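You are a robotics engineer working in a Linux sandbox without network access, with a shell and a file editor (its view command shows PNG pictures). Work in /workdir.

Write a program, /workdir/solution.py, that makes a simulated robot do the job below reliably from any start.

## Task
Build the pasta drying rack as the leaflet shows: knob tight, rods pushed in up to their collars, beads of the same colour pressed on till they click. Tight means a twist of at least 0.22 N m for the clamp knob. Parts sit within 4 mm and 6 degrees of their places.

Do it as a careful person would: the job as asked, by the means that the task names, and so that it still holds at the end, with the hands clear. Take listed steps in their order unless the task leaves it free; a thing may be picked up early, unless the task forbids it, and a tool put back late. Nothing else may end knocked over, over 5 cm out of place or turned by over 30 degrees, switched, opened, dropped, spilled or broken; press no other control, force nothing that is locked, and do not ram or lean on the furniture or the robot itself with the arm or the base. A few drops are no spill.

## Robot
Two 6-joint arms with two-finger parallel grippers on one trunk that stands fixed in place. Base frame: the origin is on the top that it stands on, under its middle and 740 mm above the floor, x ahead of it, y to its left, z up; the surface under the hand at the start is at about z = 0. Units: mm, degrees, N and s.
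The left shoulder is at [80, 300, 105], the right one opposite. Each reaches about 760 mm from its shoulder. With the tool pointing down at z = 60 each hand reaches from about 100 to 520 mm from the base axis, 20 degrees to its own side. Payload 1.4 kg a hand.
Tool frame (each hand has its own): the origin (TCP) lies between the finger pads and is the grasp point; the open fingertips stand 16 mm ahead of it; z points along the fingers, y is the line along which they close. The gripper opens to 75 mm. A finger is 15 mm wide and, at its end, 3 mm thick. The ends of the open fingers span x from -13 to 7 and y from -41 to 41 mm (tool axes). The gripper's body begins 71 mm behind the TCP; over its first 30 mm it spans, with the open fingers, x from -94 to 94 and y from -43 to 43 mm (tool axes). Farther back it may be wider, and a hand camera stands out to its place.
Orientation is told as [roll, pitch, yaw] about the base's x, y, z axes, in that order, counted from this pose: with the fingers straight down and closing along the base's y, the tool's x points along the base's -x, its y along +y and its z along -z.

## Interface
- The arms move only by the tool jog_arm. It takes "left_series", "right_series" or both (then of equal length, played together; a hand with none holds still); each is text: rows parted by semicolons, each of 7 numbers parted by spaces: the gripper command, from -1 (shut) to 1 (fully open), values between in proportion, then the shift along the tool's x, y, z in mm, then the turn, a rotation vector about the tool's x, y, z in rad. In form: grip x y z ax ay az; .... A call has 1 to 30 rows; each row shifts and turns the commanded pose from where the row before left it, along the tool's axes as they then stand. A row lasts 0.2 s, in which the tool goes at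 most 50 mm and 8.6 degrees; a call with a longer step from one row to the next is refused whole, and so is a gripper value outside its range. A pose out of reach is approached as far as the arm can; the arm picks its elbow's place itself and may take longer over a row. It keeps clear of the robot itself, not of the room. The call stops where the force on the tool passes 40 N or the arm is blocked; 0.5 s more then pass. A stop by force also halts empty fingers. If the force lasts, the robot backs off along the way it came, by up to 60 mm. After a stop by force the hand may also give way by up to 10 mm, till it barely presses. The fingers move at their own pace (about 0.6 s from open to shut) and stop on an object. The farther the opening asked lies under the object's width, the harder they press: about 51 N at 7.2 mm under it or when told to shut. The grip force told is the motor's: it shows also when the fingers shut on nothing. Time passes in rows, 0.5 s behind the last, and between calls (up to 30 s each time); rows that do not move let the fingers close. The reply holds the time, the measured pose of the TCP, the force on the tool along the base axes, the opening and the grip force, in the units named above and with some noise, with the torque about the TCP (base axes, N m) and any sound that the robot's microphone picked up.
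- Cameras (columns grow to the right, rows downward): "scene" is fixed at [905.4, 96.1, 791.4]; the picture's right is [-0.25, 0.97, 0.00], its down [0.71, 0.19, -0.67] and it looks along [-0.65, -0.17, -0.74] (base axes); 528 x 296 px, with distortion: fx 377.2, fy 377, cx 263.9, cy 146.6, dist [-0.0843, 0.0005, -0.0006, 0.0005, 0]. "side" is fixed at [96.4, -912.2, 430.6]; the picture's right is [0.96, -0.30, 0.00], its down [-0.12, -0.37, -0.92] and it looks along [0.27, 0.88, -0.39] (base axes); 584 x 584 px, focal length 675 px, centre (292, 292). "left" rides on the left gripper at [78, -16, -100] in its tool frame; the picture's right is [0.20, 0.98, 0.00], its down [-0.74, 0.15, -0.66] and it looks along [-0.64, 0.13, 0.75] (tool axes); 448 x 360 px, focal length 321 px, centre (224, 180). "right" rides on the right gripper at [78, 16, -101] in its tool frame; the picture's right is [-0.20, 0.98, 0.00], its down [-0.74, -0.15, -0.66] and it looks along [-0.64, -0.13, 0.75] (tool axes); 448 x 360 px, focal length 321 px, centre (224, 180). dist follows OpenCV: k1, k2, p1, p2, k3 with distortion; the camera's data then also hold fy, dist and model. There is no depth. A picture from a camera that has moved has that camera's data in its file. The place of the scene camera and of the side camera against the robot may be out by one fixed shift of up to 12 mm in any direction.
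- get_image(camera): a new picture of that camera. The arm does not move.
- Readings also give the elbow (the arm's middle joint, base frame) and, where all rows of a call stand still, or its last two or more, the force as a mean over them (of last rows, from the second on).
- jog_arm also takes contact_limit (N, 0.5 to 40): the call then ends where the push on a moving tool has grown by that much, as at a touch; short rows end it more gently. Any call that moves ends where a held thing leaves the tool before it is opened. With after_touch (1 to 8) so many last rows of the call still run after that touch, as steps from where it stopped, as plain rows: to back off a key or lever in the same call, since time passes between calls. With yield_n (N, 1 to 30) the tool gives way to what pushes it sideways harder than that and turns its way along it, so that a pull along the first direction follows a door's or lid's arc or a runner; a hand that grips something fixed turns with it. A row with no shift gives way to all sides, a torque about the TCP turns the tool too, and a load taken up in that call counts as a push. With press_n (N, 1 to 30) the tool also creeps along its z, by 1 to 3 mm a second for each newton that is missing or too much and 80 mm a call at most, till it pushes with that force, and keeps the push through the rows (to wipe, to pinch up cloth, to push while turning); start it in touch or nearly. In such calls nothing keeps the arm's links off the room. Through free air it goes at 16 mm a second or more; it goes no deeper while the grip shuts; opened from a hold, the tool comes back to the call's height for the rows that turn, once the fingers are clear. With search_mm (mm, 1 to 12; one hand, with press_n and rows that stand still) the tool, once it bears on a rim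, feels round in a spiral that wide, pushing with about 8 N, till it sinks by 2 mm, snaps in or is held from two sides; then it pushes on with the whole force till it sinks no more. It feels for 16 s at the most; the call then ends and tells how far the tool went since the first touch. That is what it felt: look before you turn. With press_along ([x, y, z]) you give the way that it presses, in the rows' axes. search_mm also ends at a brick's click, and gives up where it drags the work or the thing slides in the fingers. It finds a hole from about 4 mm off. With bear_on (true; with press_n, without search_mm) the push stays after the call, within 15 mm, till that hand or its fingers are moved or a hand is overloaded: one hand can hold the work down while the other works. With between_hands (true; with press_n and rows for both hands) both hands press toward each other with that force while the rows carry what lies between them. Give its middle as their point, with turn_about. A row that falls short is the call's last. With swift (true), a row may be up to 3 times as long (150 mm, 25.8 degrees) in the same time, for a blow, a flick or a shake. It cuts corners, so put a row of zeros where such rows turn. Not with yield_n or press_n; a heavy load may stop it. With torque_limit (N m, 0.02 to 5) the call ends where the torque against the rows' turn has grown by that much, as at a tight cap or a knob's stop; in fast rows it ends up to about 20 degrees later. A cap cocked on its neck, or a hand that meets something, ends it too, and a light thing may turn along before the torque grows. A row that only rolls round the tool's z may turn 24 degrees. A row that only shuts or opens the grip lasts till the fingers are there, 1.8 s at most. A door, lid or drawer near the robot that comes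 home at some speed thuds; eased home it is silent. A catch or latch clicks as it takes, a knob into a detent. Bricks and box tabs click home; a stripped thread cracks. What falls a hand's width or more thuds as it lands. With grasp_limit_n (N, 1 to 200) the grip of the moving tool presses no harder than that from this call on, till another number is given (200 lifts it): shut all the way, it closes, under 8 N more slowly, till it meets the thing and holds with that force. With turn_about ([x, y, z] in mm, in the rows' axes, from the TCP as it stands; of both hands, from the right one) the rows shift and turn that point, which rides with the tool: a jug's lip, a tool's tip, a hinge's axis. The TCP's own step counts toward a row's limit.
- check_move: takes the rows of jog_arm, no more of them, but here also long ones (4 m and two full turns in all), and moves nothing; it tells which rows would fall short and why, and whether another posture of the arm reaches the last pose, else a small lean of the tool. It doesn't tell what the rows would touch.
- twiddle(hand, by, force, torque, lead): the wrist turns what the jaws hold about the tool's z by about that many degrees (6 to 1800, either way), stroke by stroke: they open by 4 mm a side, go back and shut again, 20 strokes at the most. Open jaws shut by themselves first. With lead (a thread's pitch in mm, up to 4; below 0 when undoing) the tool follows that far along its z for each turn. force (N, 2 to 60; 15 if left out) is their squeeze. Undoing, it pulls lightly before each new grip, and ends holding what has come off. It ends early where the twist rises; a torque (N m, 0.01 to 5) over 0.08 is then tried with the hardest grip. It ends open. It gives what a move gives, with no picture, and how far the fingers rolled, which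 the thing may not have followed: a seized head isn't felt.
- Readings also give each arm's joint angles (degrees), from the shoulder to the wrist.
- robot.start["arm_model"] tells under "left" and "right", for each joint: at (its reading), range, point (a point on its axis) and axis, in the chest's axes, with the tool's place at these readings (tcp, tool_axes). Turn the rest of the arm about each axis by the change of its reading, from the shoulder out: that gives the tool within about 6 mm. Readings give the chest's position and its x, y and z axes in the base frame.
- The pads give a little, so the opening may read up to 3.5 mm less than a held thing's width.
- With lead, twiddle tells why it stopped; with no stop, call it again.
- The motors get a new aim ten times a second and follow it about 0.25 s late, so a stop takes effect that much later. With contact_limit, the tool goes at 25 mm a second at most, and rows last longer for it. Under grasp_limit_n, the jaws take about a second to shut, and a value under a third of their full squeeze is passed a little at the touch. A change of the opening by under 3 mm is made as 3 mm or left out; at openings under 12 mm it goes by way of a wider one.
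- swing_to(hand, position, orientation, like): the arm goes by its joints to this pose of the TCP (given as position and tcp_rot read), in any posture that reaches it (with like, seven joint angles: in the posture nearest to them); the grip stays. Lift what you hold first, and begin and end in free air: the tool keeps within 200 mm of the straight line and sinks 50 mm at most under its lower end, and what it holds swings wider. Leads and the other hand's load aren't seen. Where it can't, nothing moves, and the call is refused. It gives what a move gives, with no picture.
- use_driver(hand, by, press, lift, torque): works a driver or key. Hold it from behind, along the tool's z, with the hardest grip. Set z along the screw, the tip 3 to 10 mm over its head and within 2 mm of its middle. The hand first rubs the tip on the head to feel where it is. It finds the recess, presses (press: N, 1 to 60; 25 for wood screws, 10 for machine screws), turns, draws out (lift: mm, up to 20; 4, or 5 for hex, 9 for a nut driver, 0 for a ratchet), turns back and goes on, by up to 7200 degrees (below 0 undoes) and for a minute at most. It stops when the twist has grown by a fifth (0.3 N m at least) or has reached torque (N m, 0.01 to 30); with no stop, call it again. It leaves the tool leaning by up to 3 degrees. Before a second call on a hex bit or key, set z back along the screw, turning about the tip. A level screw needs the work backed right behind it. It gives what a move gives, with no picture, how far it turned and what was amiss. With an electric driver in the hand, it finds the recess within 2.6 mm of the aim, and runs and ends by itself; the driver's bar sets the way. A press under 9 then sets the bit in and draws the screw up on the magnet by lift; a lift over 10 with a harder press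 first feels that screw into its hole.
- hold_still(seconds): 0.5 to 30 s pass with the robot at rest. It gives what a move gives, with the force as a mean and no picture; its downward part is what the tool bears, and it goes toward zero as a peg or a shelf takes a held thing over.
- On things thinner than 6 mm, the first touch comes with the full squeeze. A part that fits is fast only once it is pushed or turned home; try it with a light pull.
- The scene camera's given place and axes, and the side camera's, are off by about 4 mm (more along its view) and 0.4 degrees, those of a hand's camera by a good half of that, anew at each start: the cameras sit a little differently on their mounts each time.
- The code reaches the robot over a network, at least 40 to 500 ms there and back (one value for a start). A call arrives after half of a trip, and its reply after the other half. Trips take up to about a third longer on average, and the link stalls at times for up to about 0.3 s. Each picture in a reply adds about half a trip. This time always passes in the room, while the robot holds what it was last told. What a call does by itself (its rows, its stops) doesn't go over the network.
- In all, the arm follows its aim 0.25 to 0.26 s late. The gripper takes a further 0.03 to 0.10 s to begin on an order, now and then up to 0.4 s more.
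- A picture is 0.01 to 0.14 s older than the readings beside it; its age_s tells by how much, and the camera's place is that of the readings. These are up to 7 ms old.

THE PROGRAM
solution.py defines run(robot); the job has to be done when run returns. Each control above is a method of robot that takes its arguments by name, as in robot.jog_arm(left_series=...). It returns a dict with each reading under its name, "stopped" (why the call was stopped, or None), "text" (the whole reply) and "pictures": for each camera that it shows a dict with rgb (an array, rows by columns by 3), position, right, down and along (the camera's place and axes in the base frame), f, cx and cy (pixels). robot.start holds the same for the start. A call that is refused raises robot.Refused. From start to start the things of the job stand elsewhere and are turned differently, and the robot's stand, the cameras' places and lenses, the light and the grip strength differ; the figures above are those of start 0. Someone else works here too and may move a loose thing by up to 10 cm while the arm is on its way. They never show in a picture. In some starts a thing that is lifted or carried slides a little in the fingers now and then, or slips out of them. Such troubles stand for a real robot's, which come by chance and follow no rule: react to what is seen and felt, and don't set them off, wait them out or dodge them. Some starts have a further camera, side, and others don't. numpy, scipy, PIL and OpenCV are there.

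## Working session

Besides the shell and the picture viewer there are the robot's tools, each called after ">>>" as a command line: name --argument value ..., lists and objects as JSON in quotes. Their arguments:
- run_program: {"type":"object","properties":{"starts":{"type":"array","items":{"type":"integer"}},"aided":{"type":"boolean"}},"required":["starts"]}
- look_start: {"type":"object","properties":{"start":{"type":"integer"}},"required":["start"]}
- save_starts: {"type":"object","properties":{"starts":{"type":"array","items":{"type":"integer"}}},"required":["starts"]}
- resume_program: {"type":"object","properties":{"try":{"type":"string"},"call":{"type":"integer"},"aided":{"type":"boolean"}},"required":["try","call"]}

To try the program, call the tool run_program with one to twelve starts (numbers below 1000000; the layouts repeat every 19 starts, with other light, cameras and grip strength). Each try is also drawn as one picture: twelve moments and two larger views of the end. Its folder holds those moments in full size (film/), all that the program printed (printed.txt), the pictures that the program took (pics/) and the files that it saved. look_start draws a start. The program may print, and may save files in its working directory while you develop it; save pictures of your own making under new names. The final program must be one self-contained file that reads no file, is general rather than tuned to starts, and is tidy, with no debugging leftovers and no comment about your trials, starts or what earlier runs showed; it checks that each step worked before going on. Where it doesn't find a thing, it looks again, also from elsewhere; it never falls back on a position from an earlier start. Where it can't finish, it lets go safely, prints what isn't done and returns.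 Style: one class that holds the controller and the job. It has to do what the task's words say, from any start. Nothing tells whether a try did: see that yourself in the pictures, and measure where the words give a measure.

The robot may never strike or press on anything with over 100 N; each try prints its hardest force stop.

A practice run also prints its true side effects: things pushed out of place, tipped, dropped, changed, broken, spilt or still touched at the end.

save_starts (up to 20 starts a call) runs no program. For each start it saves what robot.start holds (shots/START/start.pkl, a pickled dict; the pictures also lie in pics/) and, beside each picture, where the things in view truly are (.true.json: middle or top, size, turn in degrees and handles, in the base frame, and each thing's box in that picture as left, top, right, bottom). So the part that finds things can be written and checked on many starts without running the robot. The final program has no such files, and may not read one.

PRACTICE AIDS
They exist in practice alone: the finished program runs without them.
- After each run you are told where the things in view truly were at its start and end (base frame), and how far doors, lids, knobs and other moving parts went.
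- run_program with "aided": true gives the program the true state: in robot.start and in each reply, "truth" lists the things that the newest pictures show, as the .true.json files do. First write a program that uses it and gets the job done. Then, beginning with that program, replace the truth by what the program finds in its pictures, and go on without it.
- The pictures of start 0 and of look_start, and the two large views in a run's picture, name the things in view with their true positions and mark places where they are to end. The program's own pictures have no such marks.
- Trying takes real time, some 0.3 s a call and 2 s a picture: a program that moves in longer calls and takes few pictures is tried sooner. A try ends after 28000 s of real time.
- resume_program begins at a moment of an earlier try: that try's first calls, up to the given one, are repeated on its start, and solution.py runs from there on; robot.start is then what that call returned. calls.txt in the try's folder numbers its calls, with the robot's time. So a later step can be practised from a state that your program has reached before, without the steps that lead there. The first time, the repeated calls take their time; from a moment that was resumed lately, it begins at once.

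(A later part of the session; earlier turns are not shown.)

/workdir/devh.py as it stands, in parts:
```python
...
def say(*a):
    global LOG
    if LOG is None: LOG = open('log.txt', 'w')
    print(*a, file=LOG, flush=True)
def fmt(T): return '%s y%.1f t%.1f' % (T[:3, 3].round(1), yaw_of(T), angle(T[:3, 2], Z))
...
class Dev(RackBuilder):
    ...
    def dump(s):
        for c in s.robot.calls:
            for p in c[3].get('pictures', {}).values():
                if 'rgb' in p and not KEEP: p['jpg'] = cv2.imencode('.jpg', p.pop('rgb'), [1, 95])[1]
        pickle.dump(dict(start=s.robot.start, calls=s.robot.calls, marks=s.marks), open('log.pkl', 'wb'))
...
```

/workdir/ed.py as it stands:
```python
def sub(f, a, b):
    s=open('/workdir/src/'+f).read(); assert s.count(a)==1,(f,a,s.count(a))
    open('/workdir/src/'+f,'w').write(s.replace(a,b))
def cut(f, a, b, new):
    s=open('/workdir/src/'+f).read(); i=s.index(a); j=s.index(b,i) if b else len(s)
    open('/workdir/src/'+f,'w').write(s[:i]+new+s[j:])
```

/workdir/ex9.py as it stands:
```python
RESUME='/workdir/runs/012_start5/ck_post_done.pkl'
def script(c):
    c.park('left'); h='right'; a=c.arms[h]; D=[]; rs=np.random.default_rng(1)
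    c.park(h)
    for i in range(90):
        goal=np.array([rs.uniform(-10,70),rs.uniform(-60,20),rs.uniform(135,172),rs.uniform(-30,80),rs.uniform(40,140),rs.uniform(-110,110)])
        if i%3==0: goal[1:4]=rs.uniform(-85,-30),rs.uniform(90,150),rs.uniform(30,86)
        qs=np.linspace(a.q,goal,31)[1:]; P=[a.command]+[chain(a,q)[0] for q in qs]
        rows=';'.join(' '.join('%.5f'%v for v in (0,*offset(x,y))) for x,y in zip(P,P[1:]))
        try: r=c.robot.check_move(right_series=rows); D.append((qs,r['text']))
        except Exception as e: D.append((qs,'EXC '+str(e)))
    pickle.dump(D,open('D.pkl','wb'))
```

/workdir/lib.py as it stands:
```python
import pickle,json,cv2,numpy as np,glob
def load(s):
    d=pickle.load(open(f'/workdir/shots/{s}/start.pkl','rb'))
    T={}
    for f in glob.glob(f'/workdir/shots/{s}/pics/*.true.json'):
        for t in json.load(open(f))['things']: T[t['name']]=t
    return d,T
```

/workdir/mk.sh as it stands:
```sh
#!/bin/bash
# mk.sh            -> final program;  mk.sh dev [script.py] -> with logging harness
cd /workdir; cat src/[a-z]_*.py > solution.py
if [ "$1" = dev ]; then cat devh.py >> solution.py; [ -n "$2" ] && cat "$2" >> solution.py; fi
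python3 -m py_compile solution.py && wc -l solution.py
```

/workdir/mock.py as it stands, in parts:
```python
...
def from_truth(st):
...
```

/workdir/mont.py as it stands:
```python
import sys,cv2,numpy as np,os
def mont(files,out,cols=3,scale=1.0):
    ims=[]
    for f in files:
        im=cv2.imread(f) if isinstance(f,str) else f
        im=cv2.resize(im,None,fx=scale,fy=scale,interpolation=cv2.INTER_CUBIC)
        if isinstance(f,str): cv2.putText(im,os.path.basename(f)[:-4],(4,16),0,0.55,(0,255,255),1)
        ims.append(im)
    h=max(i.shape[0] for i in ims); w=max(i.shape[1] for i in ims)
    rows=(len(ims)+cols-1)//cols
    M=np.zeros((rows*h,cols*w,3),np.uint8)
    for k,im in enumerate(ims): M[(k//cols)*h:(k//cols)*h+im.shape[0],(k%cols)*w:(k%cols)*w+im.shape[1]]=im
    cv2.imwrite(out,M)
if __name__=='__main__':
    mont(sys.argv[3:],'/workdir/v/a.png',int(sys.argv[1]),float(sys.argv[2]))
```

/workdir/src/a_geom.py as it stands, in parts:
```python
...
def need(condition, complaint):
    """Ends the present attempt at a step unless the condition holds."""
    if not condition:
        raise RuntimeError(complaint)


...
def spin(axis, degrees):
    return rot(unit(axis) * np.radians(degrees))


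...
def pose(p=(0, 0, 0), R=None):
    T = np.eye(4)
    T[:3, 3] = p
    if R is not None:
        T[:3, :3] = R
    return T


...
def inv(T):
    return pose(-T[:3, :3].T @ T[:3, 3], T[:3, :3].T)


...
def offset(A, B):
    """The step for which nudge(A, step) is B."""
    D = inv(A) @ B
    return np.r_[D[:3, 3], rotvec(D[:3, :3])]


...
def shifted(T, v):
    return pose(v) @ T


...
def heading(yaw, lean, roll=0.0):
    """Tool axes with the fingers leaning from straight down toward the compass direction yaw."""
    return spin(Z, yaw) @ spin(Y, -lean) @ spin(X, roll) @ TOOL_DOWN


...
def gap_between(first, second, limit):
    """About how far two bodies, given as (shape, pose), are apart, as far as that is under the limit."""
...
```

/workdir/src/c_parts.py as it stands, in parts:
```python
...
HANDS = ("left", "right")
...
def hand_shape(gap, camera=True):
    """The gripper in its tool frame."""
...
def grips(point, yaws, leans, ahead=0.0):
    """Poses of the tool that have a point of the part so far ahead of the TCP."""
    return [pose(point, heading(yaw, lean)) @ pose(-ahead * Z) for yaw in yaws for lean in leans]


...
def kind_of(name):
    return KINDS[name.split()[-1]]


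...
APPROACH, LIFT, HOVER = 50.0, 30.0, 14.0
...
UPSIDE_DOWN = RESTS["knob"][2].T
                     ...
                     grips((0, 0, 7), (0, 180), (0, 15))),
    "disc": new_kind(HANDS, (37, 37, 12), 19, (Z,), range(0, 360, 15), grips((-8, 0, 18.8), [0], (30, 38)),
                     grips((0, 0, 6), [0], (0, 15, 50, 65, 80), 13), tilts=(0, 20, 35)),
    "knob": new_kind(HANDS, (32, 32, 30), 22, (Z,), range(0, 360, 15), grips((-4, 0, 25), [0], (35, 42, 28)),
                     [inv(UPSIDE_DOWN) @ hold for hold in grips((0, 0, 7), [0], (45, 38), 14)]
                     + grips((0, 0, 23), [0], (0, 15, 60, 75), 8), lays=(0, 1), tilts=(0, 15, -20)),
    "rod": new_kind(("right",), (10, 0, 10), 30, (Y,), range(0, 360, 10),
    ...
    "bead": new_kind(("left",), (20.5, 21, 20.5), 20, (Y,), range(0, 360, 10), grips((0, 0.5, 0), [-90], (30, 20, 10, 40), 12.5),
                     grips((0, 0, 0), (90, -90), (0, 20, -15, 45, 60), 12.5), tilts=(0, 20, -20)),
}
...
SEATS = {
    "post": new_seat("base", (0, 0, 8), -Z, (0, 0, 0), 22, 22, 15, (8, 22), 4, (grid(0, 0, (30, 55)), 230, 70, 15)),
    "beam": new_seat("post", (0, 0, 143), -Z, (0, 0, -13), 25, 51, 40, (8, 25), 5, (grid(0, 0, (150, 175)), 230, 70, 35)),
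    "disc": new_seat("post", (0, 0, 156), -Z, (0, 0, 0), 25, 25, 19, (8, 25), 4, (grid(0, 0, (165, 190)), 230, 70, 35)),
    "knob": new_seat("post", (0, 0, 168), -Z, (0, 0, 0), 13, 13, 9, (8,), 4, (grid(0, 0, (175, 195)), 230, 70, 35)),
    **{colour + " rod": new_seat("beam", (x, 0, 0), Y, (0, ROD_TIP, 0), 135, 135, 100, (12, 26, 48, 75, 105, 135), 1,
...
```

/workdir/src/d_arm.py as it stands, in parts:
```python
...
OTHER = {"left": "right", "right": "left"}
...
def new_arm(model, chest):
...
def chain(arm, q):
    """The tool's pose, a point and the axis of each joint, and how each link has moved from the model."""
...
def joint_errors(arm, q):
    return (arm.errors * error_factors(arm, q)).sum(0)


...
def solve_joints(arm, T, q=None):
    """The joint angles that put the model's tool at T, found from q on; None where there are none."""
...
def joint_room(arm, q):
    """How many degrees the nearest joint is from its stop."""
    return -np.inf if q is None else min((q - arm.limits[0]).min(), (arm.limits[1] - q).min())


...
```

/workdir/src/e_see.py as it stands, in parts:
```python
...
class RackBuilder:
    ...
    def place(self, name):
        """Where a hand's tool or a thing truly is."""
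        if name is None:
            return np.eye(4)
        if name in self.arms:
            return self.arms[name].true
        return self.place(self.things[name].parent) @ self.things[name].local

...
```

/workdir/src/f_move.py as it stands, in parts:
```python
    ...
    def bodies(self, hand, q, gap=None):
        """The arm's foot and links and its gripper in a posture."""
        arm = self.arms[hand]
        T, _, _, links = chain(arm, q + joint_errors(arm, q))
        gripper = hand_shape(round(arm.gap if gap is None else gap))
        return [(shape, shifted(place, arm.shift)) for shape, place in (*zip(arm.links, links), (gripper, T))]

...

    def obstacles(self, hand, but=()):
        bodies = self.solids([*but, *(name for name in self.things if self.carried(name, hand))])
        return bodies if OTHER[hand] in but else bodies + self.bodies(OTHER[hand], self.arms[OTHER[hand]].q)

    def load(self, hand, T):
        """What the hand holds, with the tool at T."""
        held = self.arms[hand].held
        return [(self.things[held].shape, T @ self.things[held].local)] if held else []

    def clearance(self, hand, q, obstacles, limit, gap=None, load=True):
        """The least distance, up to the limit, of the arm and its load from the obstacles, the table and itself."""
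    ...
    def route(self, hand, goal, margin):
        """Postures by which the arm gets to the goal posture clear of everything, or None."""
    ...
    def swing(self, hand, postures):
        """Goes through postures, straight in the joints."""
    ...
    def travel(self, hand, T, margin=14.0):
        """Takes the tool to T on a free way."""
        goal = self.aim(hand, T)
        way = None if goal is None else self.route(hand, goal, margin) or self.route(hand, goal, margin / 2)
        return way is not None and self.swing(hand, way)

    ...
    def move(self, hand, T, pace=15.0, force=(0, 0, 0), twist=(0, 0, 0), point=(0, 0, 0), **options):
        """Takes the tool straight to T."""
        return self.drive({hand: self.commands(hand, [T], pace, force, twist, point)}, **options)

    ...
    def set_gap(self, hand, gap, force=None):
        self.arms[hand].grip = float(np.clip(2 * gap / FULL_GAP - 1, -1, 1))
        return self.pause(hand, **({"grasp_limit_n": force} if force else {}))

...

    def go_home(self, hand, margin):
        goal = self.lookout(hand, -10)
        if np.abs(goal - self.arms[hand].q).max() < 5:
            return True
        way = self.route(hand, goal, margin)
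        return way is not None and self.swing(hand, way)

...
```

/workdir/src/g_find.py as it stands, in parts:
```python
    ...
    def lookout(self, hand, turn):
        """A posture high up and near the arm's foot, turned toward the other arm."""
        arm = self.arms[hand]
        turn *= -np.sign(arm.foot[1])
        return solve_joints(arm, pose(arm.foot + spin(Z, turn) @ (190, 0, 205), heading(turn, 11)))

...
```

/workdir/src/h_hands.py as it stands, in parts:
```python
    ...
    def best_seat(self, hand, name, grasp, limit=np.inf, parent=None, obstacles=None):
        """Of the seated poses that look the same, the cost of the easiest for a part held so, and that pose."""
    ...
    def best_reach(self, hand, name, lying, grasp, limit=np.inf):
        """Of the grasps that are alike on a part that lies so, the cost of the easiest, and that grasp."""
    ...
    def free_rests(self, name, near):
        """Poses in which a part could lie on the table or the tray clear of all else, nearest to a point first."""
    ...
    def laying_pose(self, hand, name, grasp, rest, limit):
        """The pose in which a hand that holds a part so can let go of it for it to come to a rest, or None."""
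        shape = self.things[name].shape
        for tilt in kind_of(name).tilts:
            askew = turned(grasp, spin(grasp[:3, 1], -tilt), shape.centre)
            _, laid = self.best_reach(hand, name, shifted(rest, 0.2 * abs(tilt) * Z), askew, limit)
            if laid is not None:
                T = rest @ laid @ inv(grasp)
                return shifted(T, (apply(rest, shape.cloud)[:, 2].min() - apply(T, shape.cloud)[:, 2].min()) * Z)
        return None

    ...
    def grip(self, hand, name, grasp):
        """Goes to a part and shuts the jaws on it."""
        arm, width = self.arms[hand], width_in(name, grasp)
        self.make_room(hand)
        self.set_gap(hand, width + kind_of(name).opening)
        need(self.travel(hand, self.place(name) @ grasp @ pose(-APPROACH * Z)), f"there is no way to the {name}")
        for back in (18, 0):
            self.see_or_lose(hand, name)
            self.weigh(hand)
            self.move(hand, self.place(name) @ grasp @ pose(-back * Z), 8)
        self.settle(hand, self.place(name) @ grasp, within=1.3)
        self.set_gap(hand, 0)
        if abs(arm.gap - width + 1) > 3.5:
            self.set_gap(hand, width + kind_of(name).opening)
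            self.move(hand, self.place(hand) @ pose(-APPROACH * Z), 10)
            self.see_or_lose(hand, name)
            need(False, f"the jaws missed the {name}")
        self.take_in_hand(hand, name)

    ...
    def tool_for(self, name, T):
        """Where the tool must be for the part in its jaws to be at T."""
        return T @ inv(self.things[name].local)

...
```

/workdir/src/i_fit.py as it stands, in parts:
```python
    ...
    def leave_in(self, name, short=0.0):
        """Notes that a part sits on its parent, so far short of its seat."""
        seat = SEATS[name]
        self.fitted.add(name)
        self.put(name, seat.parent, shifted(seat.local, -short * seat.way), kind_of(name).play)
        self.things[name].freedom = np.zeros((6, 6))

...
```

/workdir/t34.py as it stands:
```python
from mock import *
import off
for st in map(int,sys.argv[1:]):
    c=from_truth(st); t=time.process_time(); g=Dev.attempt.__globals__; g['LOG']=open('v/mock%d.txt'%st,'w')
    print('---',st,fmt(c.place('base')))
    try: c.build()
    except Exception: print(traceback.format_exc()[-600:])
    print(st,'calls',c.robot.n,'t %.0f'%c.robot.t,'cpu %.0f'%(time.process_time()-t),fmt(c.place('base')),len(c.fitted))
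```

```bash
cd /workdir && python3 - <<'E'
from ed import *
sub('h_hands.py','spin(grasp[:3, 1], -tilt)','spin(grasp[:3, 1], tilt)')
sub('c_parts.py','tilts=(0, 15, -20)','tilts=(0, -20, 20)')
sub('c_parts.py','12.5), tilts=(0, 20, -20))','12.5), tilts=(0, 20))')
E
(for s in 9 3; do timeout 280 python3 t34.py $s 2>&1 | tail -4 | cut -c1-200; grep -E "LAID" v/mock$s.txt; done) > v/o1.txt 2>&1 &
for s in 14; do timeout 500 python3 t34.py $s 2>&1 | tail -4 | cut -c1-200; grep -E "LAID" v/mock$s.txt; done; wait; cat v/o1.txt
```

```text
--- 14 [ 371. -100.    0.] y-6.0 t0.0
14 calls 432 t 783 cpu 32 [ 370.7 -100.1    0. ] y-6.0 t0.0 12
   LAID disc [210. 195.   0.] y0.0 t0.0 cpu 3
   LAID blue rod [ 350.  -225.     8.6] y-90.0 t1.3 cpu 2
   LAID green rod [ 245.  -190.     8.6] y-105.0 t1.3 cpu 3
   LAID red rod [ 210.  -225.     8.6] y0.0 t1.3 cpu 4
   LAID beam [420. 195.  29.] y90.0 t0.0 cpu 1
```

```bash
cd /workdir && tail -2 v/mock9.txt | cut -c1-100; grep -E "STEP|LAY|FAIL" v/mock3.txt | tail -3; cat > t42.py <<'E'
from mock import *
st,name=int(sys.argv[1]),sys.argv[2]
c=from_truth(st); kind=kind_of(name)
for n in SEATS:
    if n==name: break
    c.leave_in(n)
print(fmt(c.place(name)),fmt(c.place('tray')))
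for hand in HANDS:
    print(hand,'takes',[round(c.best_reach(hand,name,c.place(name),g)[0],1) for g in kind.holds])
    print(hand,'gives',[round(c.best_seat(hand,name,g)[0],1) for g in kind.grasps])
t=time.time()
for i,rest in enumerate(islice(c.free_rests(name,np.array([300,210,0])),int(sys.argv[3]))):
    g=[round(c.best_reach('left',name,rest,g,20)[0],1) for g in kind.grasps]
    l=[k for k,h in enumerate(kind.holds[:2]) if c.laying_pose('left',name,h,rest,20) is not None]
    if min(g)<20 or l: print(i,fmt(rest),round(np.degrees(np.arctan2(rest[1,2],rest[0,2]))),g,l)
print(time.time()-t)
E
python3 t42.py 9 knob 120 | sed 's/np.float64//g' | head -50
```

```text
=== STEP start_knob t114 cpu6 21:18:28
   LAY ANEW knob
   LAY ANEW green bead
!!! FAIL there is no way to the green bead
   LAY ANEW green bead
[542. 236.  30.] y0.0 t180.0 [331. 198.   0.] y-2.0 t0.0
left takes [(11.6), (8.9), inf, inf, inf, inf, inf, inf, inf]
left gives [(0.2), (0.2), (0.2)]
right takes [inf, inf, inf, inf, inf, inf, inf, inf, inf]
right gives [(0.1), (0.1), (0.1)]
0 [315. 160.  16.] y0.0 t0.0 0 [(0.0), (0.0), (0.0)] []
3 [315.  160.   32.2] y30.0 t90.0 30 [inf, inf, inf] [0, 1]
5 [315.  160.   32.2] y-165.0 t90.0 -165 [inf, inf, inf] [0]
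6 [315.  160.   32.2] y-150.0 t90.0 -150 [inf, inf, inf] [0, 1]
7 [315.  160.   32.2] y-135.0 t90.0 -135 [inf, inf, inf] [0, 1]
8 [315.  160.   32.2] y-120.0 t90.0 -120 [inf, inf, inf] [0, 1]
9 [315.  160.   32.2] y-105.0 t90.0 -105 [inf, inf, inf] [0, 1]
10 [315.  160.   32.2] y-90.0 t90.0 -90 [inf, inf, inf] [0, 1]
11 [315.  160.   32.2] y-75.0 t90.0 -75 [inf, inf, inf] [0, 1]
16 [350. 195.  16.] y0.0 t0.0 0 [(0.2), (0.2), (0.2)] []
19 [350.  195.   32.2] y30.0 t90.0 30 [inf, inf, inf] [0, 1]
20 [350.  195.   32.2] y45.0 t90.0 45 [inf, inf, inf] [0, 1]
21 [350.  195.   32.2] y60.0 t90.0 60 [inf, inf, inf] [0, 1]
22 [350.  195.   32.2] y75.0 t90.0 75 [inf, inf, inf] [0, 1]
23 [350.  195.   32.2] y90.0 t90.0 90 [inf, inf, inf] [0, 1]
24 [350.  195.   32.2] y-120.0 t90.0 -120 [inf, inf, inf] [0, 1]
25 [350.  195.   32.2] y-105.0 t90.0 -105 [inf, inf, inf] [0, 1]
26 [350.  195.   32.2] y-90.0 t90.0 -90 [inf, inf, inf] [0, 1]
27 [350.  195.   32.2] y-75.0 t90.0 -75 [inf, inf, inf] [0, 1]
32 [280. 160.  16.] y0.0 t0.0 0 [(0.9), (1.1), (0.1)] []
34 [280.  160.   32.2] y180.0 t90.0 180 [inf, inf, inf] [0]
35 [280.  160.   32.2] y-165.0 t90.0 -165 [inf, inf, inf] [0, 1]
36 [280.  160.   32.2] y-150.0 t90.0 -150 [inf, inf, inf] [0, 1]
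37 [280.  160.   32.2] y-135.0 t90.0 -135 [inf, inf, inf] [0, 1]
38 [280.  160.   32.2] y-120.0 t90.0 -120 [inf, inf, inf] [0, 1]
39 [280.  160.   32.2] y-105.0 t90.0 -105 [inf, inf, inf] [0, 1]
40 [280.  160.   32.2] y-90.0 t90.0 -90 [inf, inf, inf] [0, 1]
46 [350. 230.  16.] y0.0 t0.0 0 [(0.0), (0.0), (0.1)] []
50 [350.  230.   32.2] y45.0 t90.0 45 [inf, inf, inf] [0, 1]
51 [350.  230.   32.2] y60.0 t90.0 60 [inf, inf, inf] [0, 1]
52 [350.  230.   32.2] y75.0 t90.0 75 [inf, inf, inf] [0, 1]
53 [350.  230.   32.2] y90.0 t90.0 90 [inf, inf, inf] [0, 1]
54 [350.  230.   32.2] y105.0 t90.0 105 [inf, inf, inf] [0, 1]
55 [350.  230.   32.2] y120.0 t90.0 120 [inf, inf, inf] [0]
57 [350.  230.   32.2] y-90.0 t90.0 -90 [inf, inf, inf] [0, 1]
58 [350.  230.   32.2] y-75.0 t90.0 -75 [inf, inf, inf] [0, 1]
59 [350.  230.   32.2] y-60.0 t90.0 -60 [inf, inf, inf] [0, 1]
63 [350. 160.  16.] y0.0 t0.0 0 [(0.1), (0.1), (0.1)] []
66 [350.  160.   32.2] y30.0 t90.0 30 [inf, inf, inf] [0, 1]
67 [350.  160.   32.2] y45.0 t90.0 45 [inf, inf, inf] [0, 1]
68 [350.  160.   32.2] y60.0 t90.0 60 [inf, inf, inf] [0, 1]
69 [350.  160.   32.2] y75.0 t90.0 75 [inf, inf, inf] [0]
70 [350.  160.   32.2] y90.0 t90.0 90 [inf, inf, inf] [0]
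77 [350.  160.   32.2] y-165.0 t90.0 -165 [inf, inf, inf] [0]
78 [350.  160.   32.2] y-150.0 t90.0 -150 [inf, inf, inf] [0, 1]
```

```bash
cd /workdir && python3 - <<'E'
from ed import *
sub('c_parts.py','''grips((-4, 0, 25), [0], (35, 42, 28)),
''','''
                     grips((-4, 0, 25), [0], (35, 42, 28)) + grips((0, 0, 22.5), [0], (50, 58), 5),
''')
sub('c_parts.py','range(0, 360, 15), \n','range(0, 360, 15),\n')
sub('c_parts.py','''                     [inv(UPSIDE_DOWN) @ hold for hold in grips((0, 0, 7), [0], (45, 38), 14)]
                     + grips((0, 0, 23), [0], (0, 15, 60, 75), 8), lays''','''                     [inv(UPSIDE_DOWN) @ hold for hold in grips((0, 0, 7), [0], (45, 38), 14)]
                     + grips((0, 0, 23), [0], (0, 15, 70), 8), lays''')
E
python3 t42.py 9 knob 120 | sed 's/np.float64//g' | grep -v "inf, inf, inf, inf, inf\] " | head -24; python3 t42.py 3 "green bead" 1 | sed 's/np.float64//g'; W=170 ; grep -A12 "STEP fit_bead_green" v/mock3.txt | cut -c1-150
```

```text
[542. 236.  30.] y0.0 t180.0 [331. 198.   0.] y-2.0 t0.0
left takes [(11.6), (8.9), inf, inf, inf, inf, inf, inf, inf, inf]
left gives [(0.2), (0.2), (0.2), (0.2), (0.2)]
right takes [inf, inf, inf, inf, inf, inf, inf, inf, inf, inf]
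right gives [(0.1), (0.1), (0.1), (0.1), (0.1)]
0 [315. 160.  16.] y0.0 t0.0 0 [(0.0), (0.0), (0.0), (0.6), (3.8)] []
5 [315.  160.   32.2] y-165.0 t90.0 -165 [inf, inf, inf, (14.8), (8.2)] [0]
6 [315.  160.   32.2] y-150.0 t90.0 -150 [inf, inf, inf, (7.7), (7.0)] [0, 1]
16 [350. 195.  16.] y0.0 t0.0 0 [(0.2), (0.2), (0.2), (0.9), inf] []
21 [350.  195.   32.2] y60.0 t90.0 60 [inf, inf, inf, inf, (9.3)] [0, 1]
22 [350.  195.   32.2] y75.0 t90.0 75 [inf, inf, inf, inf, (6.1)] [0, 1]
23 [350.  195.   32.2] y90.0 t90.0 90 [inf, inf, inf, inf, (10.7)] [0, 1]
32 [280. 160.  16.] y0.0 t0.0 0 [(0.9), (1.1), (0.1), (1.1), (4.0)] []
34 [280.  160.   32.2] y180.0 t90.0 180 [inf, inf, inf, (18.1), inf] [0]
35 [280.  160.   32.2] y-165.0 t90.0 -165 [inf, inf, inf, (8.1), (7.3)] [0, 1]
36 [280.  160.   32.2] y-150.0 t90.0 -150 [inf, inf, inf, (7.6), (6.8)] [0, 1]
46 [350. 230.  16.] y0.0 t0.0 0 [(0.0), (0.0), (0.1), (1.2), (4.9)] []
51 [350.  230.   32.2] y60.0 t90.0 60 [inf, inf, inf, inf, (13.7)] [0, 1]
52 [350.  230.   32.2] y75.0 t90.0 75 [inf, inf, inf, (8.4), (5.8)] [0, 1]
53 [350.  230.   32.2] y90.0 t90.0 90 [inf, inf, inf, inf, (10.5)] [0, 1]
55 [350.  230.   32.2] y120.0 t90.0 120 [inf, inf, inf, inf, (7.4)] [0]
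57 [350.  230.   32.2] y-90.0 t90.0 -90 [inf, inf, inf, inf, (11.1)] [0, 1]
63 [350. 160.  16.] y0.0 t0.0 0 [(0.1), (0.1), (0.1), (1.6), inf] []
68 [350.  160.   32.2] y60.0 t90.0 60 [inf, inf, inf, inf, (6.8)] [0, 1]
[160. 330.  26.] y0.0 t0.0 [245. 245.   0.] y0.0 t0.0
left takes [inf, inf, inf, inf, inf, inf, inf, inf, inf, inf, inf, inf, inf, inf]
left gives [(1.7), (1.7), (2.5), (1.7)]
right takes [inf, inf, inf, (5.4), inf, inf, inf, inf, inf, inf, inf, inf, inf, inf]
right gives [inf, inf, inf, inf]
0 [315. 195.  26.] y0.0 t0.0 0 [(5.9), (4.7), inf, (7.0)] [0]
0.4106931686401367
=== STEP fit_bead_green bead t563 cpu18 21:23:20
   LAY ANEW green bead
#301 t567 l 15r  d[-87.3 181.2  -1.7] at[247.4 332.  205.9] dq[0. 0. 0. 0. 0. 0.] F[0. 0. 0.] M[0, 0, 0.6] g29.0 
#302 t567 r 1r  d[0. 0. 0.] at[342.4 -51.7 194.6] dq[0. 0. 0. 0. 0. 0.] F[0. 0. 0.] M[0, 0, 0.6] g40.5 
!!! FAIL there is no way to the green bead
=== RECOVER
      TRUTH 
#303 t568 l 1r  d[-0.4  0.8 -0.1] at[247.  332.7 205.8] dq[0. 0. 0. 0. 0. 0.] F[0. 0. 0.] M[0, 0, 0.6] g29.0 
#303 t568 r 1r  d[ 0.3 -1.9  4.1] at[342.7 -53.6 198.6] dq[0. 0. 0. 0. 0. 0.] F[0. 0. 0.] M[0, 0, 0.6] g40.5 
   LAY ANEW green bead
#304 t569 r 1r  d[0. 0. 0.] at[342.7 -53.6 198.6] dq[0. 0. 0. 0. 0. 0.] F[0. 0. 0.] M[0, 0, 0.6] g40.5 
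!!! FAIL there is no way to the green bead
=== RECOVER
```

```bash
cd /workdir && cat > t43.py <<'E'
from mock import *
st,name=int(sys.argv[1]),sys.argv[2]
c=from_truth(st); kind=kind_of(name); hand='left'; a=c.arms[hand]
print([(n,c.place(n)[:3,3].round()) for n in c.things if 'bead' in n], a.foot)
for n in SEATS:
    if n==name: break
    c.leave_in(n)
ob=c.obstacles(hand,[name,OTHER[hand]])
for yaw in (90,-90,0,180):
  for lean in (-15,0,20,35,45):
    out=[]
    for s in (-40,-30,-20,-10,0,10,20,30,40):
        T=c.place(name)@pose(R=spin(Y,s))@grips((0,0,0),[yaw],[lean],12.5)[0]
        q=solve_joints(a,T); 
        if q is None: out.append('   -   '); continue
        r=joint_room(a,q); cl=c.clearance(hand,q,ob,8,40,False); 
        rs=[joint_room(a,solve_joints(a,U,q)) for U in (T@pose(-50*Z),shifted(T,30*Z))]
        out.append('%3.0f/%3.0f/%3.0f/%3.0f'%(max(r,-99),q[2],cl,max(min(rs),-99)))
    print(yaw,lean,' '.join(out))
E
python3 t43.py 3 "green bead"
```

```text
[('red bead', array([160., 255.,  26.])), ('yellow bead', array([215., 255.,  26.])), ('green bead', array([160., 330.,  26.])), ('blue bead', array([215., 330.,  26.]))] [ 60.1 299.9   0. ]
90 -15  19/156/-61/  8  21/154/-53/  9  24/151/-39/ 11  24/148/-19/ 11  22/144/-14/ 10  20/140/ -7/  8  16/136/ -2/  5  12/132/ -3/  1   8/127/ -5/ -3
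90 0  14/161/-53/  0  17/158/-47/  4  20/155/-40/  9  23/152/-34/ 11  23/148/-21/ 11  20/143/-13/  8  17/138/ -3/  5  13/133/ -2/  2   8/128/ -5/ -3
90 20 -10/164/-64/-40  -0/160/-57/  0  16/158/-47/ -0  19/154/-38/  4  19/150/-26/  5  17/145/-12/  4  14/140/ -3/  3  11/135/ -4/ -0   7/130/ -6/ -4
90 35 -99/166/-67/-99 -60/161/-58/-85 -24/157/-44/-53  -6/153/-36/-27   4/150/-26/-11  10/145/-13/ -1  10/141/ -5/ -2   8/136/ -4/ -3   5/132/ -7/ -6
90 45 -30/163/-68/-30 -70/160/-58/-83 -47/157/-44/-62 -28/153/-35/-43 -15/149/-25/-27  -5/145/-13/-15   2/141/ -5/ -6   6/137/ -5/ -5   3/132/ -8/ -7
-90 -15  11/164/-65/ -3  13/162/-56/ -2  16/159/-44/  3  20/155/-33/  7  20/151/-25/  8  19/147/-13/  7  16/142/ -3/  5  13/138/ -3/  2   9/133/ -5/ -1
-90 0 -11/165/-67/-19   8/160/-59/-20  16/158/-48/  4  18/154/-39/  7  18/150/-25/  7  17/146/-11/  6  14/141/ -1/  3  11/136/ -2/  0   7/131/ -5/ -3
-90 20 -26/162/-62/-26 -63/158/-54/-86 -30/154/-49/-51 -11/151/-36/-24   0/147/-26/ -8   7/143/-13/  1  10/138/ -1/ -1   7/133/ -4/ -3   4/128/ -6/ -6
-90 35 -31/156/-69/-31 -73/154/-57/-83 -53/151/-49/-63 -35/147/-33/-44 -22/143/-20/-29 -11/139/ -9/-17  -3/135/ -1/ -7   3/131/ -4/ -7   1/127/ -7/-10
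-90 45 -31/152/-63/-31 -47/150/-54/-47 -61/147/-47/-68 -46/144/-32/-52 -33/141/-17/-38 -22/137/ -4/-26 -12/133/ -2/-16  -4/129/ -5/-10  -2/125/ -7/-12
0 -15  20/155/-66/ 12  24/151/-57/ 15  27/147/-55/ 14  25/142/-57/ 13  22/137/-42/ 10  19/132/-28/  7  14/128/-17/  3  10/123/-10/ -1   6/119/-13/ -5
0 0  14/159/-60/-16  18/157/-65/  8  22/153/-61/ 14  26/149/-56/ 15  26/145/-55/ 14  24/140/-49/ 12  20/135/-35/  9  17/130/-22/  5  12/125/-14/  1
0 20 -37/166/-59/-51  -4/161/-57/-40  14/159/-60/-16  18/157/-65/  8  22/153/-61/ 14  26/149/-56/ 15  26/145/-55/ 14  24/140/-49/ 12  20/135/-35/  9
0 35 -55/166/-67/-58 -46/167/-62/-54 -23/164/-57/-46   7/160/-58/-27  17/158/-62/ -2  20/155/-66/ 12  24/151/-57/ 15  27/147/-55/ 14  25/142/-57/ 13
0 45 -60/164/-67/-61 -55/166/-67/-58 -46/167/-62/-54 -23/164/-57/-46   7/160/-58/-27  17/158/-62/ -2  20/155/-66/ 12  24/151/-57/ 15  27/147/-55/ 14
180 -15  -9/167/-69/-17  -4/167/-67/-14   5/166/-68/ -8   1/162/-64/-10   6/159/-65/ -6 -26/155/-70/-26 -39/151/-56/-40 -46/147/-50/-48 -51/142/-34/-52
180 0  -0/167/-69/-12   2/164/-68/ -7   3/160/-63/-10 -13/157/-69/-13 -34/153/-64/-34 -43/149/-53/-45 -49/144/-43/-50 -52/140/-26/-54 -55/135/-12/-56
180 20   3/160/-63/-10 -13/157/-69/-13 -34/153/-64/-34 -43/149/-53/-45 -49/144/-43/-50 -52/140/-26/-54 -55/135/-12/-56 -57/130/ -3/-58 -58/125/ -7/-59
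180 35 -26/155/-70/-26 -39/151/-56/-40 -46/147/-50/-48 -51/142/-34/-52 -54/137/-18/-55 -56/132/ -9/-57 -58/127/ -7/-58 -59/123/-18/-59 -60/118/-39/-61
180 45 -39/151/-56/-40 -46/147/-50/-48 -51/142/-34/-52 -54/137/-18/-55 -56/132/ -9/-57 -58/127/ -7/-58 -59/123/-18/-59 -60/118/-39/-61 -61/114/-59/-62
```

```bash
cd /workdir && cat > s_chk.py <<'E'
CKS=False
def chk(c,hand,T):
    a=c.arms[hand]; r=c.robot.check_move(**{hand+'_series':' '.join('%.5f'%v for v in (0.1,*offset(a.command,T)))}); return r['text'].replace('\n',' ')
def script(c):
    out=[]
    for hand,a in c.arms.items():
        c.move(hand, pose((*a.reading[:2, 3], 230), heading(0, 28)), 30); c.swing(hand,[a.q,c.lookout(hand,-25)])
    a=c.arms['left']; c.set_gap('left',41)
    for P in ((160,330,26),(160,255,26),(190,300,26)):
        for yaw in (90,-90):
            for lean in (-15,0,20,35):
                for s in (0,10,20,30):
                    T=pose(P,spin(Y,s))@grips((0,0,0),[yaw],[lean],12.5)[0]; q=solve_joints(a,T)
                    if joint_room(a,q)<0: continue
                    B=c.bodies('left',q-joint_errors(a,q),41)
                    out.append(('left',P,yaw,lean,s,q,chk(c,'left',T)))
                    say('L',P,yaw,lean,s,'room %.0f'%joint_room(a,q),[round(gap_between(B[-1],b,80)) for b in B[:2]],out[-1][-1][:230])
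    c.swing('left',[a.q,c.lookout('left',-100)]); a=c.arms['right']; c.set_gap('right',41); c.swing('right',[a.q,c.lookout('right',60)])
    for P in ((160,330,26),(160,255,26)):
        for lean in (20,35,45):
            for s in (0,10,20,30):
                T=pose(P,spin(Y,s))@grips((0,0,0),[90],[lean],12.5)[0]; q=solve_joints(a,T)
                if joint_room(a,q)<0: continue
                B=c.bodies('right',q-joint_errors(a,q),41); O=c.bodies('left',c.arms['left'].q)
                out.append(('right',P,90,lean,s,q,chk(c,'right',T)))
                say('R',P,lean,s,'room %.0f'%joint_room(a,q),[round(min(gap_between(m,b,80) for m in B[1:])) for b in O],out[-1][-1][:230])
    pickle.dump(out,open('chk.pkl','wb'))
E
./mk.sh dev s_chk.py
```

```text
2298 solution.py
```

>>> run_program --starts '[3]' --aided true

```text
start 3: the program ran to its end; ended at 28 s after 107 calls; force stops 0; side effects: none; picture: runs/032_start3/film.png
truly, at the start (base frame, mm): pasta rack base middle [222.0, 3.0, 15.0], turned -91.0 degrees; pasta rack post middle [325.0, 330.0, 95.0], turned -90.0 degrees; pasta rack beam middle [245.0, 165.0, 29.0], turned -90.0 degrees; clamp disc middle [270.0, 330.0, 22.0], turned -90.0 degrees; red drying rod middle [228.0, -234.0, 29.0], turned 0.0 degrees; yellow drying rod middle [278.0, -234.0, 29.0], turned 0.0 degrees; green drying rod middle [328.0, -234.0, 29.0], turned 0.0 degrees; blue drying rod middle [178.0, -234.0, 29.0], turned 0.0 degrees; clamp knob middle [259.0, 269.0, 31.0], turned -164.0 degrees; red end bead middle [160.0, 255.0, 26.0], turned 160.0 degrees; yellow end bead middle [215.0, 255.0, 26.0], turned 160.0 degrees; green end bead middle [160.0, 330.0, 26.0], turned 160.0 degrees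; blue end bead middle [215.0, 330.0, 26.0], turned 160.0 degrees; pasta rack parts holder middle [245.0, 245.0, 9.0], turned -90.0 degrees; rod holder middle [252.0, -234.0, 15.0], turned -90.0 degrees; pasta drying rack leaflet middle [465.0, 10.0, 133.0], turned -90.0 degrees
truly, at the end (base frame, mm): pasta rack base middle [222.0, 3.0, 15.0], turned -91.0 degrees; pasta rack post middle [325.0, 330.0, 95.0], turned -90.0 degrees; pasta rack beam middle [245.0, 165.0, 29.0], turned -90.0 degrees; clamp disc middle [270.0, 330.0, 22.0], turned -90.0 degrees; red drying rod middle [228.0, -234.0, 29.0], turned 0.0 degrees; yellow drying rod middle [278.0, -234.0, 29.0], turned 0.0 degrees; green drying rod middle [328.0, -234.0, 29.0], turned 0.0 degrees; blue drying rod middle [178.0, -234.0, 29.0], turned 0.0 degrees; clamp knob middle [259.0, 269.0, 31.0], turned -164.0 degrees; red end bead middle [160.0, 255.0, 26.0], turned 160.0 degrees; yellow end bead middle [215.0, 255.0, 26.0], turned 160.0 degrees; green end bead middle [160.0, 330.0, 26.0], turned 160.0 degrees; blue end bead middle [215.0, 330.0, 26.0], turned 160.0 degrees; rod holder middle [252.0, -234.0, 15.0], turned -90.0 degrees; pasta drying rack leaflet middle [465.0, 10.0, 133.0], turned -90.0 degrees; pasta rack parts holder middle [245.0, 245.0, 9.0], turned -90.0 degrees
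calls 107 pics 0 cpu 2
```

```bash
cd /workdir && grep -E "^[LR] " runs/032_start3/log.txt | sed 's/(160, 330, 26)/G/; s/(160, 255, 26)/R/; s/(190, 300, 26)/M/' | awk 'NR<=3{print; next}{print substr($0,1,112)}' | head -8; python3 - <<'E'
import re
for l in open('/workdir/runs/032_start3/log.txt'):
    if l[:2] in('L ','R '):
        m=re.match(r'(.) \((\d+), (\d+), 26\) (.*?) room (\S+) (\[.*?\]) (.*)',l); t=m[7]
        k='ok' if 'short' not in t or t.startswith('all') or 'no row' in t else re.sub(r'.*?\(row 1: ','',t)[:40]
        print(m[1],m[2],m[3],m[4],'r'+m[5],m[6].replace(' ',''),k,end=' | ')
E
```

```text
L G 90 -15 0 room 22 [19, 13] every row is in reach
L G 90 -15 10 room 20 [24, 19] every row is in reach
L G 90 -15 20 room 16 [29, 25] every row is in reach
L G 90 -15 30 room 12 [30, 35] every row is in reach
L G 90 0 0 room 23 [13, 7] left hand would fall short: row 1 (row 1: the arm would meet the robot's body; short 
L G 90 0 10 room 20 [22, 14] every row is in reach
L G 90 0 20 room 17 [29, 24] every row is in reach
L G 90 0 30 room 13 [29, 32] every row is in reach
L 160 330 90 -15 0 r22 [19,13] ok | L 160 330 90 -15 10 r20 [24,19] ok | L 160 330 90 -15 20 r16 [29,25] ok | L 160 330 90 -15 30 r12 [30,35] ok | L 160 330 90 0 0 r23 [13,7] the arm would meet the robot's body; sho | L 160 330 90 0 10 r20 [22,14] ok | L 160 330 90 0 20 r17 [29,24] ok | L 160 330 90 0 30 r13 [29,32] ok | L 160 330 90 20 0 r19 [7,2] the arm would meet the robot's body; sho | L 160 330 90 20 10 r17 [17,15] the arm would meet the robot's body; sho | L 160 330 90 20 20 r14 [25,27] ok | L 160 330 90 20 30 r11 [26,34] ok | L 160 330 90 35 0 r4 [10,2] the arm would meet the robot's body; sho | L 160 330 90 35 10 r10 [16,14] the arm would meet the robot's body; sho | L 160 330 90 35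 20 r10 [22,25] ok | L 160 330 90 35 30 r8 [26,32] ok | L 160 330 -90 -15 0 r20 [9,2] the arm would meet the robot's body; sho | L 160 330 -90 -15 10 r19 [19,14] ok | L 160 330 -90 -15 20 r16 [26,24] ok | L 160 330 -90 -15 30 r13 [29,31] ok | L 160 330 -90 0 0 r18 [7,3] the arm would meet the robot's body; sho | L 160 330 -90 0 10 r17 [17,16] ok | L 160 330 -90 0 20 r14 [26,27] ok | L 160 330 -90 0 30 r11 [30,34] ok | L 160 330 -90 20 0 r0 [12,2] the arm would meet the robot's body; sho | L 160 330 -90 20 10 r7 [23,15] ok | L 160 330 -90 20 20 r10 [29,27] ok | L 160 330 -90 20 30 r7 [30,38] ok | L 160 330 -90 35 30 r3 [29,39] ok | L 160 255 90 -15 0 r20 [10,2] the arm would meet the robot's body; sho | L 160 255 90 -15 10 r19 [17,15] the arm would meet the robot's body; sho | L 160 255 90 -15 20 r17 [25,24] ok | L 160 255 90 -15 30 r13 [31,32] ok | L 160 255 90 0 0 r18 [7,3] the arm would meet the robot's body; sho | L 160 255 90 0 10 r17 [17,18] the arm would meet the robot's body; sho | L 160 255 90 0 20 r14 [26,28] ok | L 160 255 90 0 30 r11 [33,35] ok | L 160 255 90 20 10 r1 [24,17] ok | L 160 255 90 20 20 r7 [31,27] ok | L 160 255 90 20 30 r7 [32,38] ok | L 160 255 90 35 30 r0 [35,44] ok | L 160 255 -90 -15 0 r23 [22,19] ok | L 160 255 -90 -15 10 r20 [27,26] ok | L 160 255 -90 -15 20 r16 [31,30] ok | L 160 255 -90 -15 30 r12 [35,37] ok | L 160 255 -90 0 0 r24 [16,12] the arm would meet the robot's body; sho | L 160 255 -90 0 10 r21 [23,20] ok | L 160 255 -90 0 20 r18 [30,27] ok | L 160 255 -90 0 30 r13 [30,34] ok | L 160 255 -90 20 0 r21 [8,3] the arm would meet the robot's body; sho | L 160 255 -90 20 10 r19 [18,16] the arm would meet the robot's body; sho | L 160 255 -90 20 20 r16 [24,26] ok | L 160 255 -90 20 30 r12 [32,33] ok | L 160 255 -90 35 0 r13 [8,3] the arm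 would meet the robot's body; sho | L 160 255 -90 35 10 r14 [15,15] the arm would meet the robot's body; sho | L 160 255 -90 35 20 r12 [21,25] ok | L 160 255 -90 35 30 r10 [25,33] ok | L 190 300 90 -15 0 r25 [38,28] ok | L 190 300 90 -15 10 r21 [46,43] ok | L 190 300 90 -15 20 r17 [52,52] ok | L 190 300 90 -15 30 r12 [53,56] ok | L 190 300 90 0 0 r25 [39,26] ok | L 190 300 90 0 10 r21 [46,42] ok | L 190 300 90 0 20 r17 [50,53] ok | L 190 300 90 0 30 r11 [52,58] ok | L 190 300 90 20 0 r19 [37,31] ok | L 190 300 90 20 10 r17 [45,46] ok | L 190 300 90 20 20 r13 [49,54] ok | L 190 300 90 20 30 r9 [50,59] ok | L 190 300 90 35 10 r3 [45,43] ok | L 190 300 90 35 20 r8 [49,52] ok | L 190 300 90 35 30 r5 [50,59] ok | L 190 300 -90 -15 0 r25 [38,28] ok | L 190 300 -90 -15 10 r21 [46,43] ok | L 190 300 -90 -15 20 r17 [52,52] ok | L 190 300 -90 -15 30 r12 [53,56] ok | L 190 300 -90 0 0 r25 [39,26] ok | L 190 300 -90 0 10 r21 [46,42] ok | L 190 300 -90 0 20 r17 [50,53] ok | L 190 300 -90 0 30 r11 [52,58] ok | L 190 300 -90 20 0 r19 [36,30] ok | L 190 300 -90 20 10 r17 [45,46] ok | L 190 300 -90 20 20 r13 [49,54] ok | L 190 300 -90 20 30 r9 [50,59] ok | L 190 300 -90 35 10 r2 [46,43] ok | L 190 300 -90 35 20 r8 [49,52] ok | L 190 300 -90 35 30 r5 [50,58] ok | R 160 330 45 0 r48 [8,20,76,80,80] ok | R 160 330 45 10 r44 [18,33,80,80,80] ok | R 160 330 45 20 r39 [24,46,80,80,80] ok | R 160 330 45 30 r34 [25,51,80,80,80] ok | R 160 255 35 0 r54 [19,19,77,80,80] ok | R 160 255 35 10 r50 [28,35,80,80,80] ok | R 160 255 35 20 r47 [34,52,80,80,80] ok | R 160 255 35 30 r45 [35,62,80,80,80] ok | R 160 255 45 0 r74 [22,22,80,80,80] ok | R 160 255 45 10 r70 [34,38,80,80,80] ok | R 160 255 45 20 r61 [35,56,80,80,80] ok | R 160 255 45 30 r52 [34,67,80,80,80] ok | 
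```

```bash
cd /workdir && python3 - <<'E'
from ed import *
cut('f_move.py','    def go_home(',None,'''    def go_home(self, hand, margin, turn=-10):
        goal = self.lookout(hand, turn)
        if np.abs(goal - self.arms[hand].q).max() < 5:
            return True
        way = self.route(hand, goal, margin)
        return way is not None and self.swing(hand, way)

    def park(self, hand, turn=-10):
        """Takes a hand up and back; the other one makes way for it if need be."""
        for margin in (14, 7, 3):
            if self.go_home(hand, margin, turn) or self.go_home(OTHER[hand], margin) and self.go_home(hand, margin, turn):
                return
        need(False, f"the {hand} hand found no way back")

    def make_room(self, hand, goal=None):
        """Parks the other hand, unless it holds something; it turns away where this one's goal is on its side."""
        other = self.arms[OTHER[hand]]
        if not other.held:
            self.park(OTHER[hand], -95 if goal is not None and goal[1, 3] / other.foot[1] > 0.5 else -10)
''')
sub('f_move.py','''        return bodies if OTHER[hand] in but else bodies + self.bodies(OTHER[hand], self.arms[OTHER[hand]].q)
''','''        return bodies + self.bodies(OTHER[hand], self.arms[OTHER[hand]].q)[:1 if OTHER[hand] in but else None]
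''')
sub('f_move.py','''    def obstacles(self, hand, but=()):
''','''    def obstacles(self, hand, but=()):
        """All that an arm must keep clear of, but for the named things; of an arm that is named the foot stays."""
''')
sub('h_hands.py','''        self.make_room(hand)
        self.set_gap(hand, width''','''        self.make_room(hand, self.place(name))
        self.set_gap(hand, width''')
sub('h_hands.py','''        self.make_room(hand)
        need(self.travel(hand, self.tool_for(name, shifted(T, LIFT''','''        self.make_room(hand, T)
        need(self.travel(hand, self.tool_for(name, shifted(T, LIFT''')
E
m(){ for s in "$@"; do timeout 250 python3 t34.py $s 2>&1 | tail -n +2 | tail -4 | cut -c1-200; grep -E "LAID" v/mock$s.txt; done; }; m 9 0 2 4 5 6 7 8 10 > v/o1.txt 2>&1 & m 3 11 12 13 15 16 17 18 14; wait; cat v/o1.txt
```

```text
Trouble: no hand can move the red bead
Trouble: no hand can move the red bead
Not done: red bead, last check of the blue rod, last check of the green rod, last check of the yellow rod, last check of the red rod
3 calls 375 t 698 cpu 120 [249.1  11.    0. ] y3.7 t0.0 11
   LAID green bead [175. 195.  26.] y-60.0 t0.0 cpu 66
11 calls 384 t 714 cpu 53 [370.1 -90.9   0. ] y4.9 t0.0 12
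   LAID green rod [ 245.  -225.     8.6] y0.0 t1.3 cpu 32
12 calls 385 t 692 cpu 19 [348.8 -31.8   0. ] y3.9 t0.0 12
13 calls 384 t 697 cpu 21 [305.4 -79.    0. ] y-0.1 t0.0 12
15 calls 381 t 695 cpu 21 [273.8 -33.7   0. ] y13.9 t0.0 12
16 calls 383 t 697 cpu 31 [312.4 -69.2   0. ] y-3.2 t0.0 12
17 calls 370 t 675 cpu 19 [284.9  12.1   0. ] y2.8 t0.0 12
18 calls 391 t 711 cpu 31 [312.3 -68.3   0. ] y-2.7 t0.0 12
14 calls 432 t 783 cpu 39 [ 370.7 -100.1    0. ] y-6.0 t0.0 12
   LAID disc [210. 195.   0.] y0.0 t0.0 cpu 3
   LAID blue rod [ 350.  -225.     8.6] y-90.0 t1.3 cpu 3
   LAID green rod [ 245.  -190.     8.6] y-105.0 t1.3 cpu 4
   LAID red rod [ 210.  -225.     8.6] y0.0 t1.3 cpu 7
9 calls 401 t 749 cpu 35 [246.6 -32.1   0. ] y6.9 t0.0 12
   LAID beam [420. 195.  29.] y90.0 t0.0 cpu 1
   LAID knob [350.  195.   32.2] y75.0 t90.0 cpu 3
0 calls 404 t 759 cpu 46 [369.3 -70.1   0. ] y3.9 t0.0 12
2 calls 409 t 765 cpu 54 [291.3 -50.1   0. ] y-3.3 t0.0 12
   LAID blue rod [ 315.  -190.     8.6] y-105.0 t1.3 cpu 3
   LAID green rod [ 245.  -155.     8.6] y-90.0 t1.3 cpu 9
4 calls 368 t 684 cpu 23 [232.6 -33.1   0. ] y3.7 t0.0 12
5 calls 380 t 687 cpu 21 [313.2 -36.8   0. ] y6.8 t0.0 12
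6 calls 386 t 665 cpu 19 [387.6  -0.9   0. ] y-3.2 t0.0 12
7 calls 382 t 684 cpu 19 [365.8  18.8   0. ] y-6.2 t0.0 12
8 calls 390 t 724 cpu 22 [304.2 -95.9   0. ] y1.9 t0.0 12
   LAID beam [210. 195.  13.] y90.0 t0.0 cpu 1
10 calls 376 t 683 cpu 20 [278.5  11.    0. ] y8.8 t0.0 12
```

```bash
cd /workdir && for a in "11 green" "2 blue"; do set -- $a; python3 t42.py $1 "$2 rod" 0 | sed 's/np.float64//g' | grep -v "^left"; done; python3 t42.py 3 "red bead" 0 | sed 's/np.float64//g'; grep -A8 "STEP fit_green rod" v/mock11.txt | cut -c1-120;
```

```text
[ 469. -392.   29.] y-3.0 t0.0 [371. 147.   0.] y0.0 t0.0
right takes [(3.6), (12.1), (4.6), (2.5), (3.3), (5.5), (3.0), (2.7), inf, (21.1), (7.0), inf, (4.4), inf, (7.7)]
right gives [(6.8), inf, inf, (9.3), inf, (6.6), inf]
2.8848648071289062e-05
[ 248. -375.   29.] y8.0 t0.0 [324. 161.   0.] y-1.0 t0.0
right takes [(12.3), inf, (1.7), (1.7), (3.9), inf, (2.1), (4.3), inf, inf, inf, inf, inf, inf, inf]
right gives [(4.3), (4.1), (4.0), (8.7), (4.0), (5.6), (4.1)]
1.8835067749023438e-05
[160. 255.  26.] y0.0 t0.0 [245. 245.   0.] y0.0 t0.0
left takes [inf, inf, inf, inf, inf, inf, inf, inf, inf, inf, inf, inf, inf, inf]
left gives [inf, (11.4), (3.3), inf]
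right takes [inf, inf, inf, (8.5), inf, inf, inf, inf, inf, inf, inf, inf, inf, inf]
right gives [inf, inf, inf, inf]
3.0517578125e-05
=== STEP fit_green rod t402 cpu11 21:34:38
   LAY ANEW green rod
#200 t405 l 12r  d[-83.8 346.8 -20.8] at[247.9 331.8 206.1] dq[0. 0. 0. 0. 0. 0.] F[0. 0. 0.] M[0, 0, 0.6] g53.0 
#201 t405 r 1r  d[0. 0. 0.] at[ 471.2 -116.   197.9] dq[0. 0. 0. 0. 0. 0.] F[0. 0. 0.] M[0, 0, 0.6] g40.0 
#202 t411 r 27r  d[  -3.1 -299.2 -111.8] at[ 468.2 -415.2   86. ] dq[0. 0. 0. 0. 0. 0.] F[0. 0. 0.] M[0, 0, 0.6] g40.0 
#203 t413 r 7r  d[ -1.4 -12.8 -30.5] at[ 466.8 -428.    55.9] dq[0. 0. 0. 0. 0. 0.] F[0. 0. 0.] M[0, 0, 0.6] g40.0 
#204 t415 r 5r  d[ -0.3  -6.7 -16.7] at[ 466.4 -434.7   39.2] dq[0. 0. 0. 0. 0. 0.] F[0. 0. 0.] M[0, 0, 0.6] g40.0 
#205 t415 r 1r  d[0. 0. 0.] at[ 466.4 -434.7   39.2] dq[0. 0. 0. 0. 0. 0.] F[0. 0. 0.] M[0, 0, 0.6] g9.0 
#206 t417 r 6r  d[ 0.1 -0.4 33.9] at[ 466.5 -435.1   73.2] dq[0. 0. 0. 0. 0. 0.] F[0. 0. 0.] M[0, 0, 0.6] g9.0 
```

```bash
cd /workdir && cat > t44.py <<'E'
from off import *
for f in sorted(glob.glob('runs/*/log.pkl')):
    try: L=pickle.load(open(f,'rb'))
    except Exception: continue
    c=None
    for k in L['calls']:
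        if not isinstance(k,tuple) or len(k)<4: continue
        r=k[3]
        if k[1]=='jog_arm' and "robot's body" in r['text']:
            if c is None: c={h:new_arm(load(0)[0]['arm_model'][h],np.array([0,0,105.])) for h in HANDS}
            l=[l for l in r['text'].split('\n') if "robot's body" in l][0]; h=l.split()[0]; a=c[h]
            q=np.array(r[h+'_joint angles'])[a.joints]; T,_,_,links=chain(a,q); g=hand_shape(round(r[h+'_finger_gap']))
            print(f[5:16],k[0],h,q.round(),[round(gap_between((g,T),(s,P),80)) for s,P in zip(a.links[:2],links)],l[62:120])
E
python3 t44.py | head -20; grep -l "robot's body" runs/*/log.txt runs/*/printed.txt 2>/dev/null | head
```

```text
runs/032_start3/log.txtTraceback (most recent call last):
  File "/workdir/t44.py", line 6, in <module>
    for k in L['calls']:
             ~^^^^^^^^^
TypeError: list indices must be integers or slices, not str
```

```bash
cd /workdir && sed -i "s/    c=None/    c=None\n    if not isinstance(L,dict): L={'calls':L}/" t44.py && python3 t44.py | head -20; grep -l "SELF_GUARD\|check_move" *.py | head -20
```

```text
ex9.py
s_chk.py
solution.pyTraceback (most recent call last):
  File "/workdir/t44.py", line 7, in <module>
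    for k in L['calls']:
             ~^^^^^^^^^
KeyError: 'calls'
```

```bash
cd /workdir && sed -i "s/for k in L\['calls'\]:/for k in L.get('calls',[]):/" t44.py && python3 t44.py | head -20; grep -n "check_move" ex9.py | head -3 | cut -c1-200
```

```text
10:        try: r=c.robot.check_move(right_series=rows); D.append((qs,r['text']))
```

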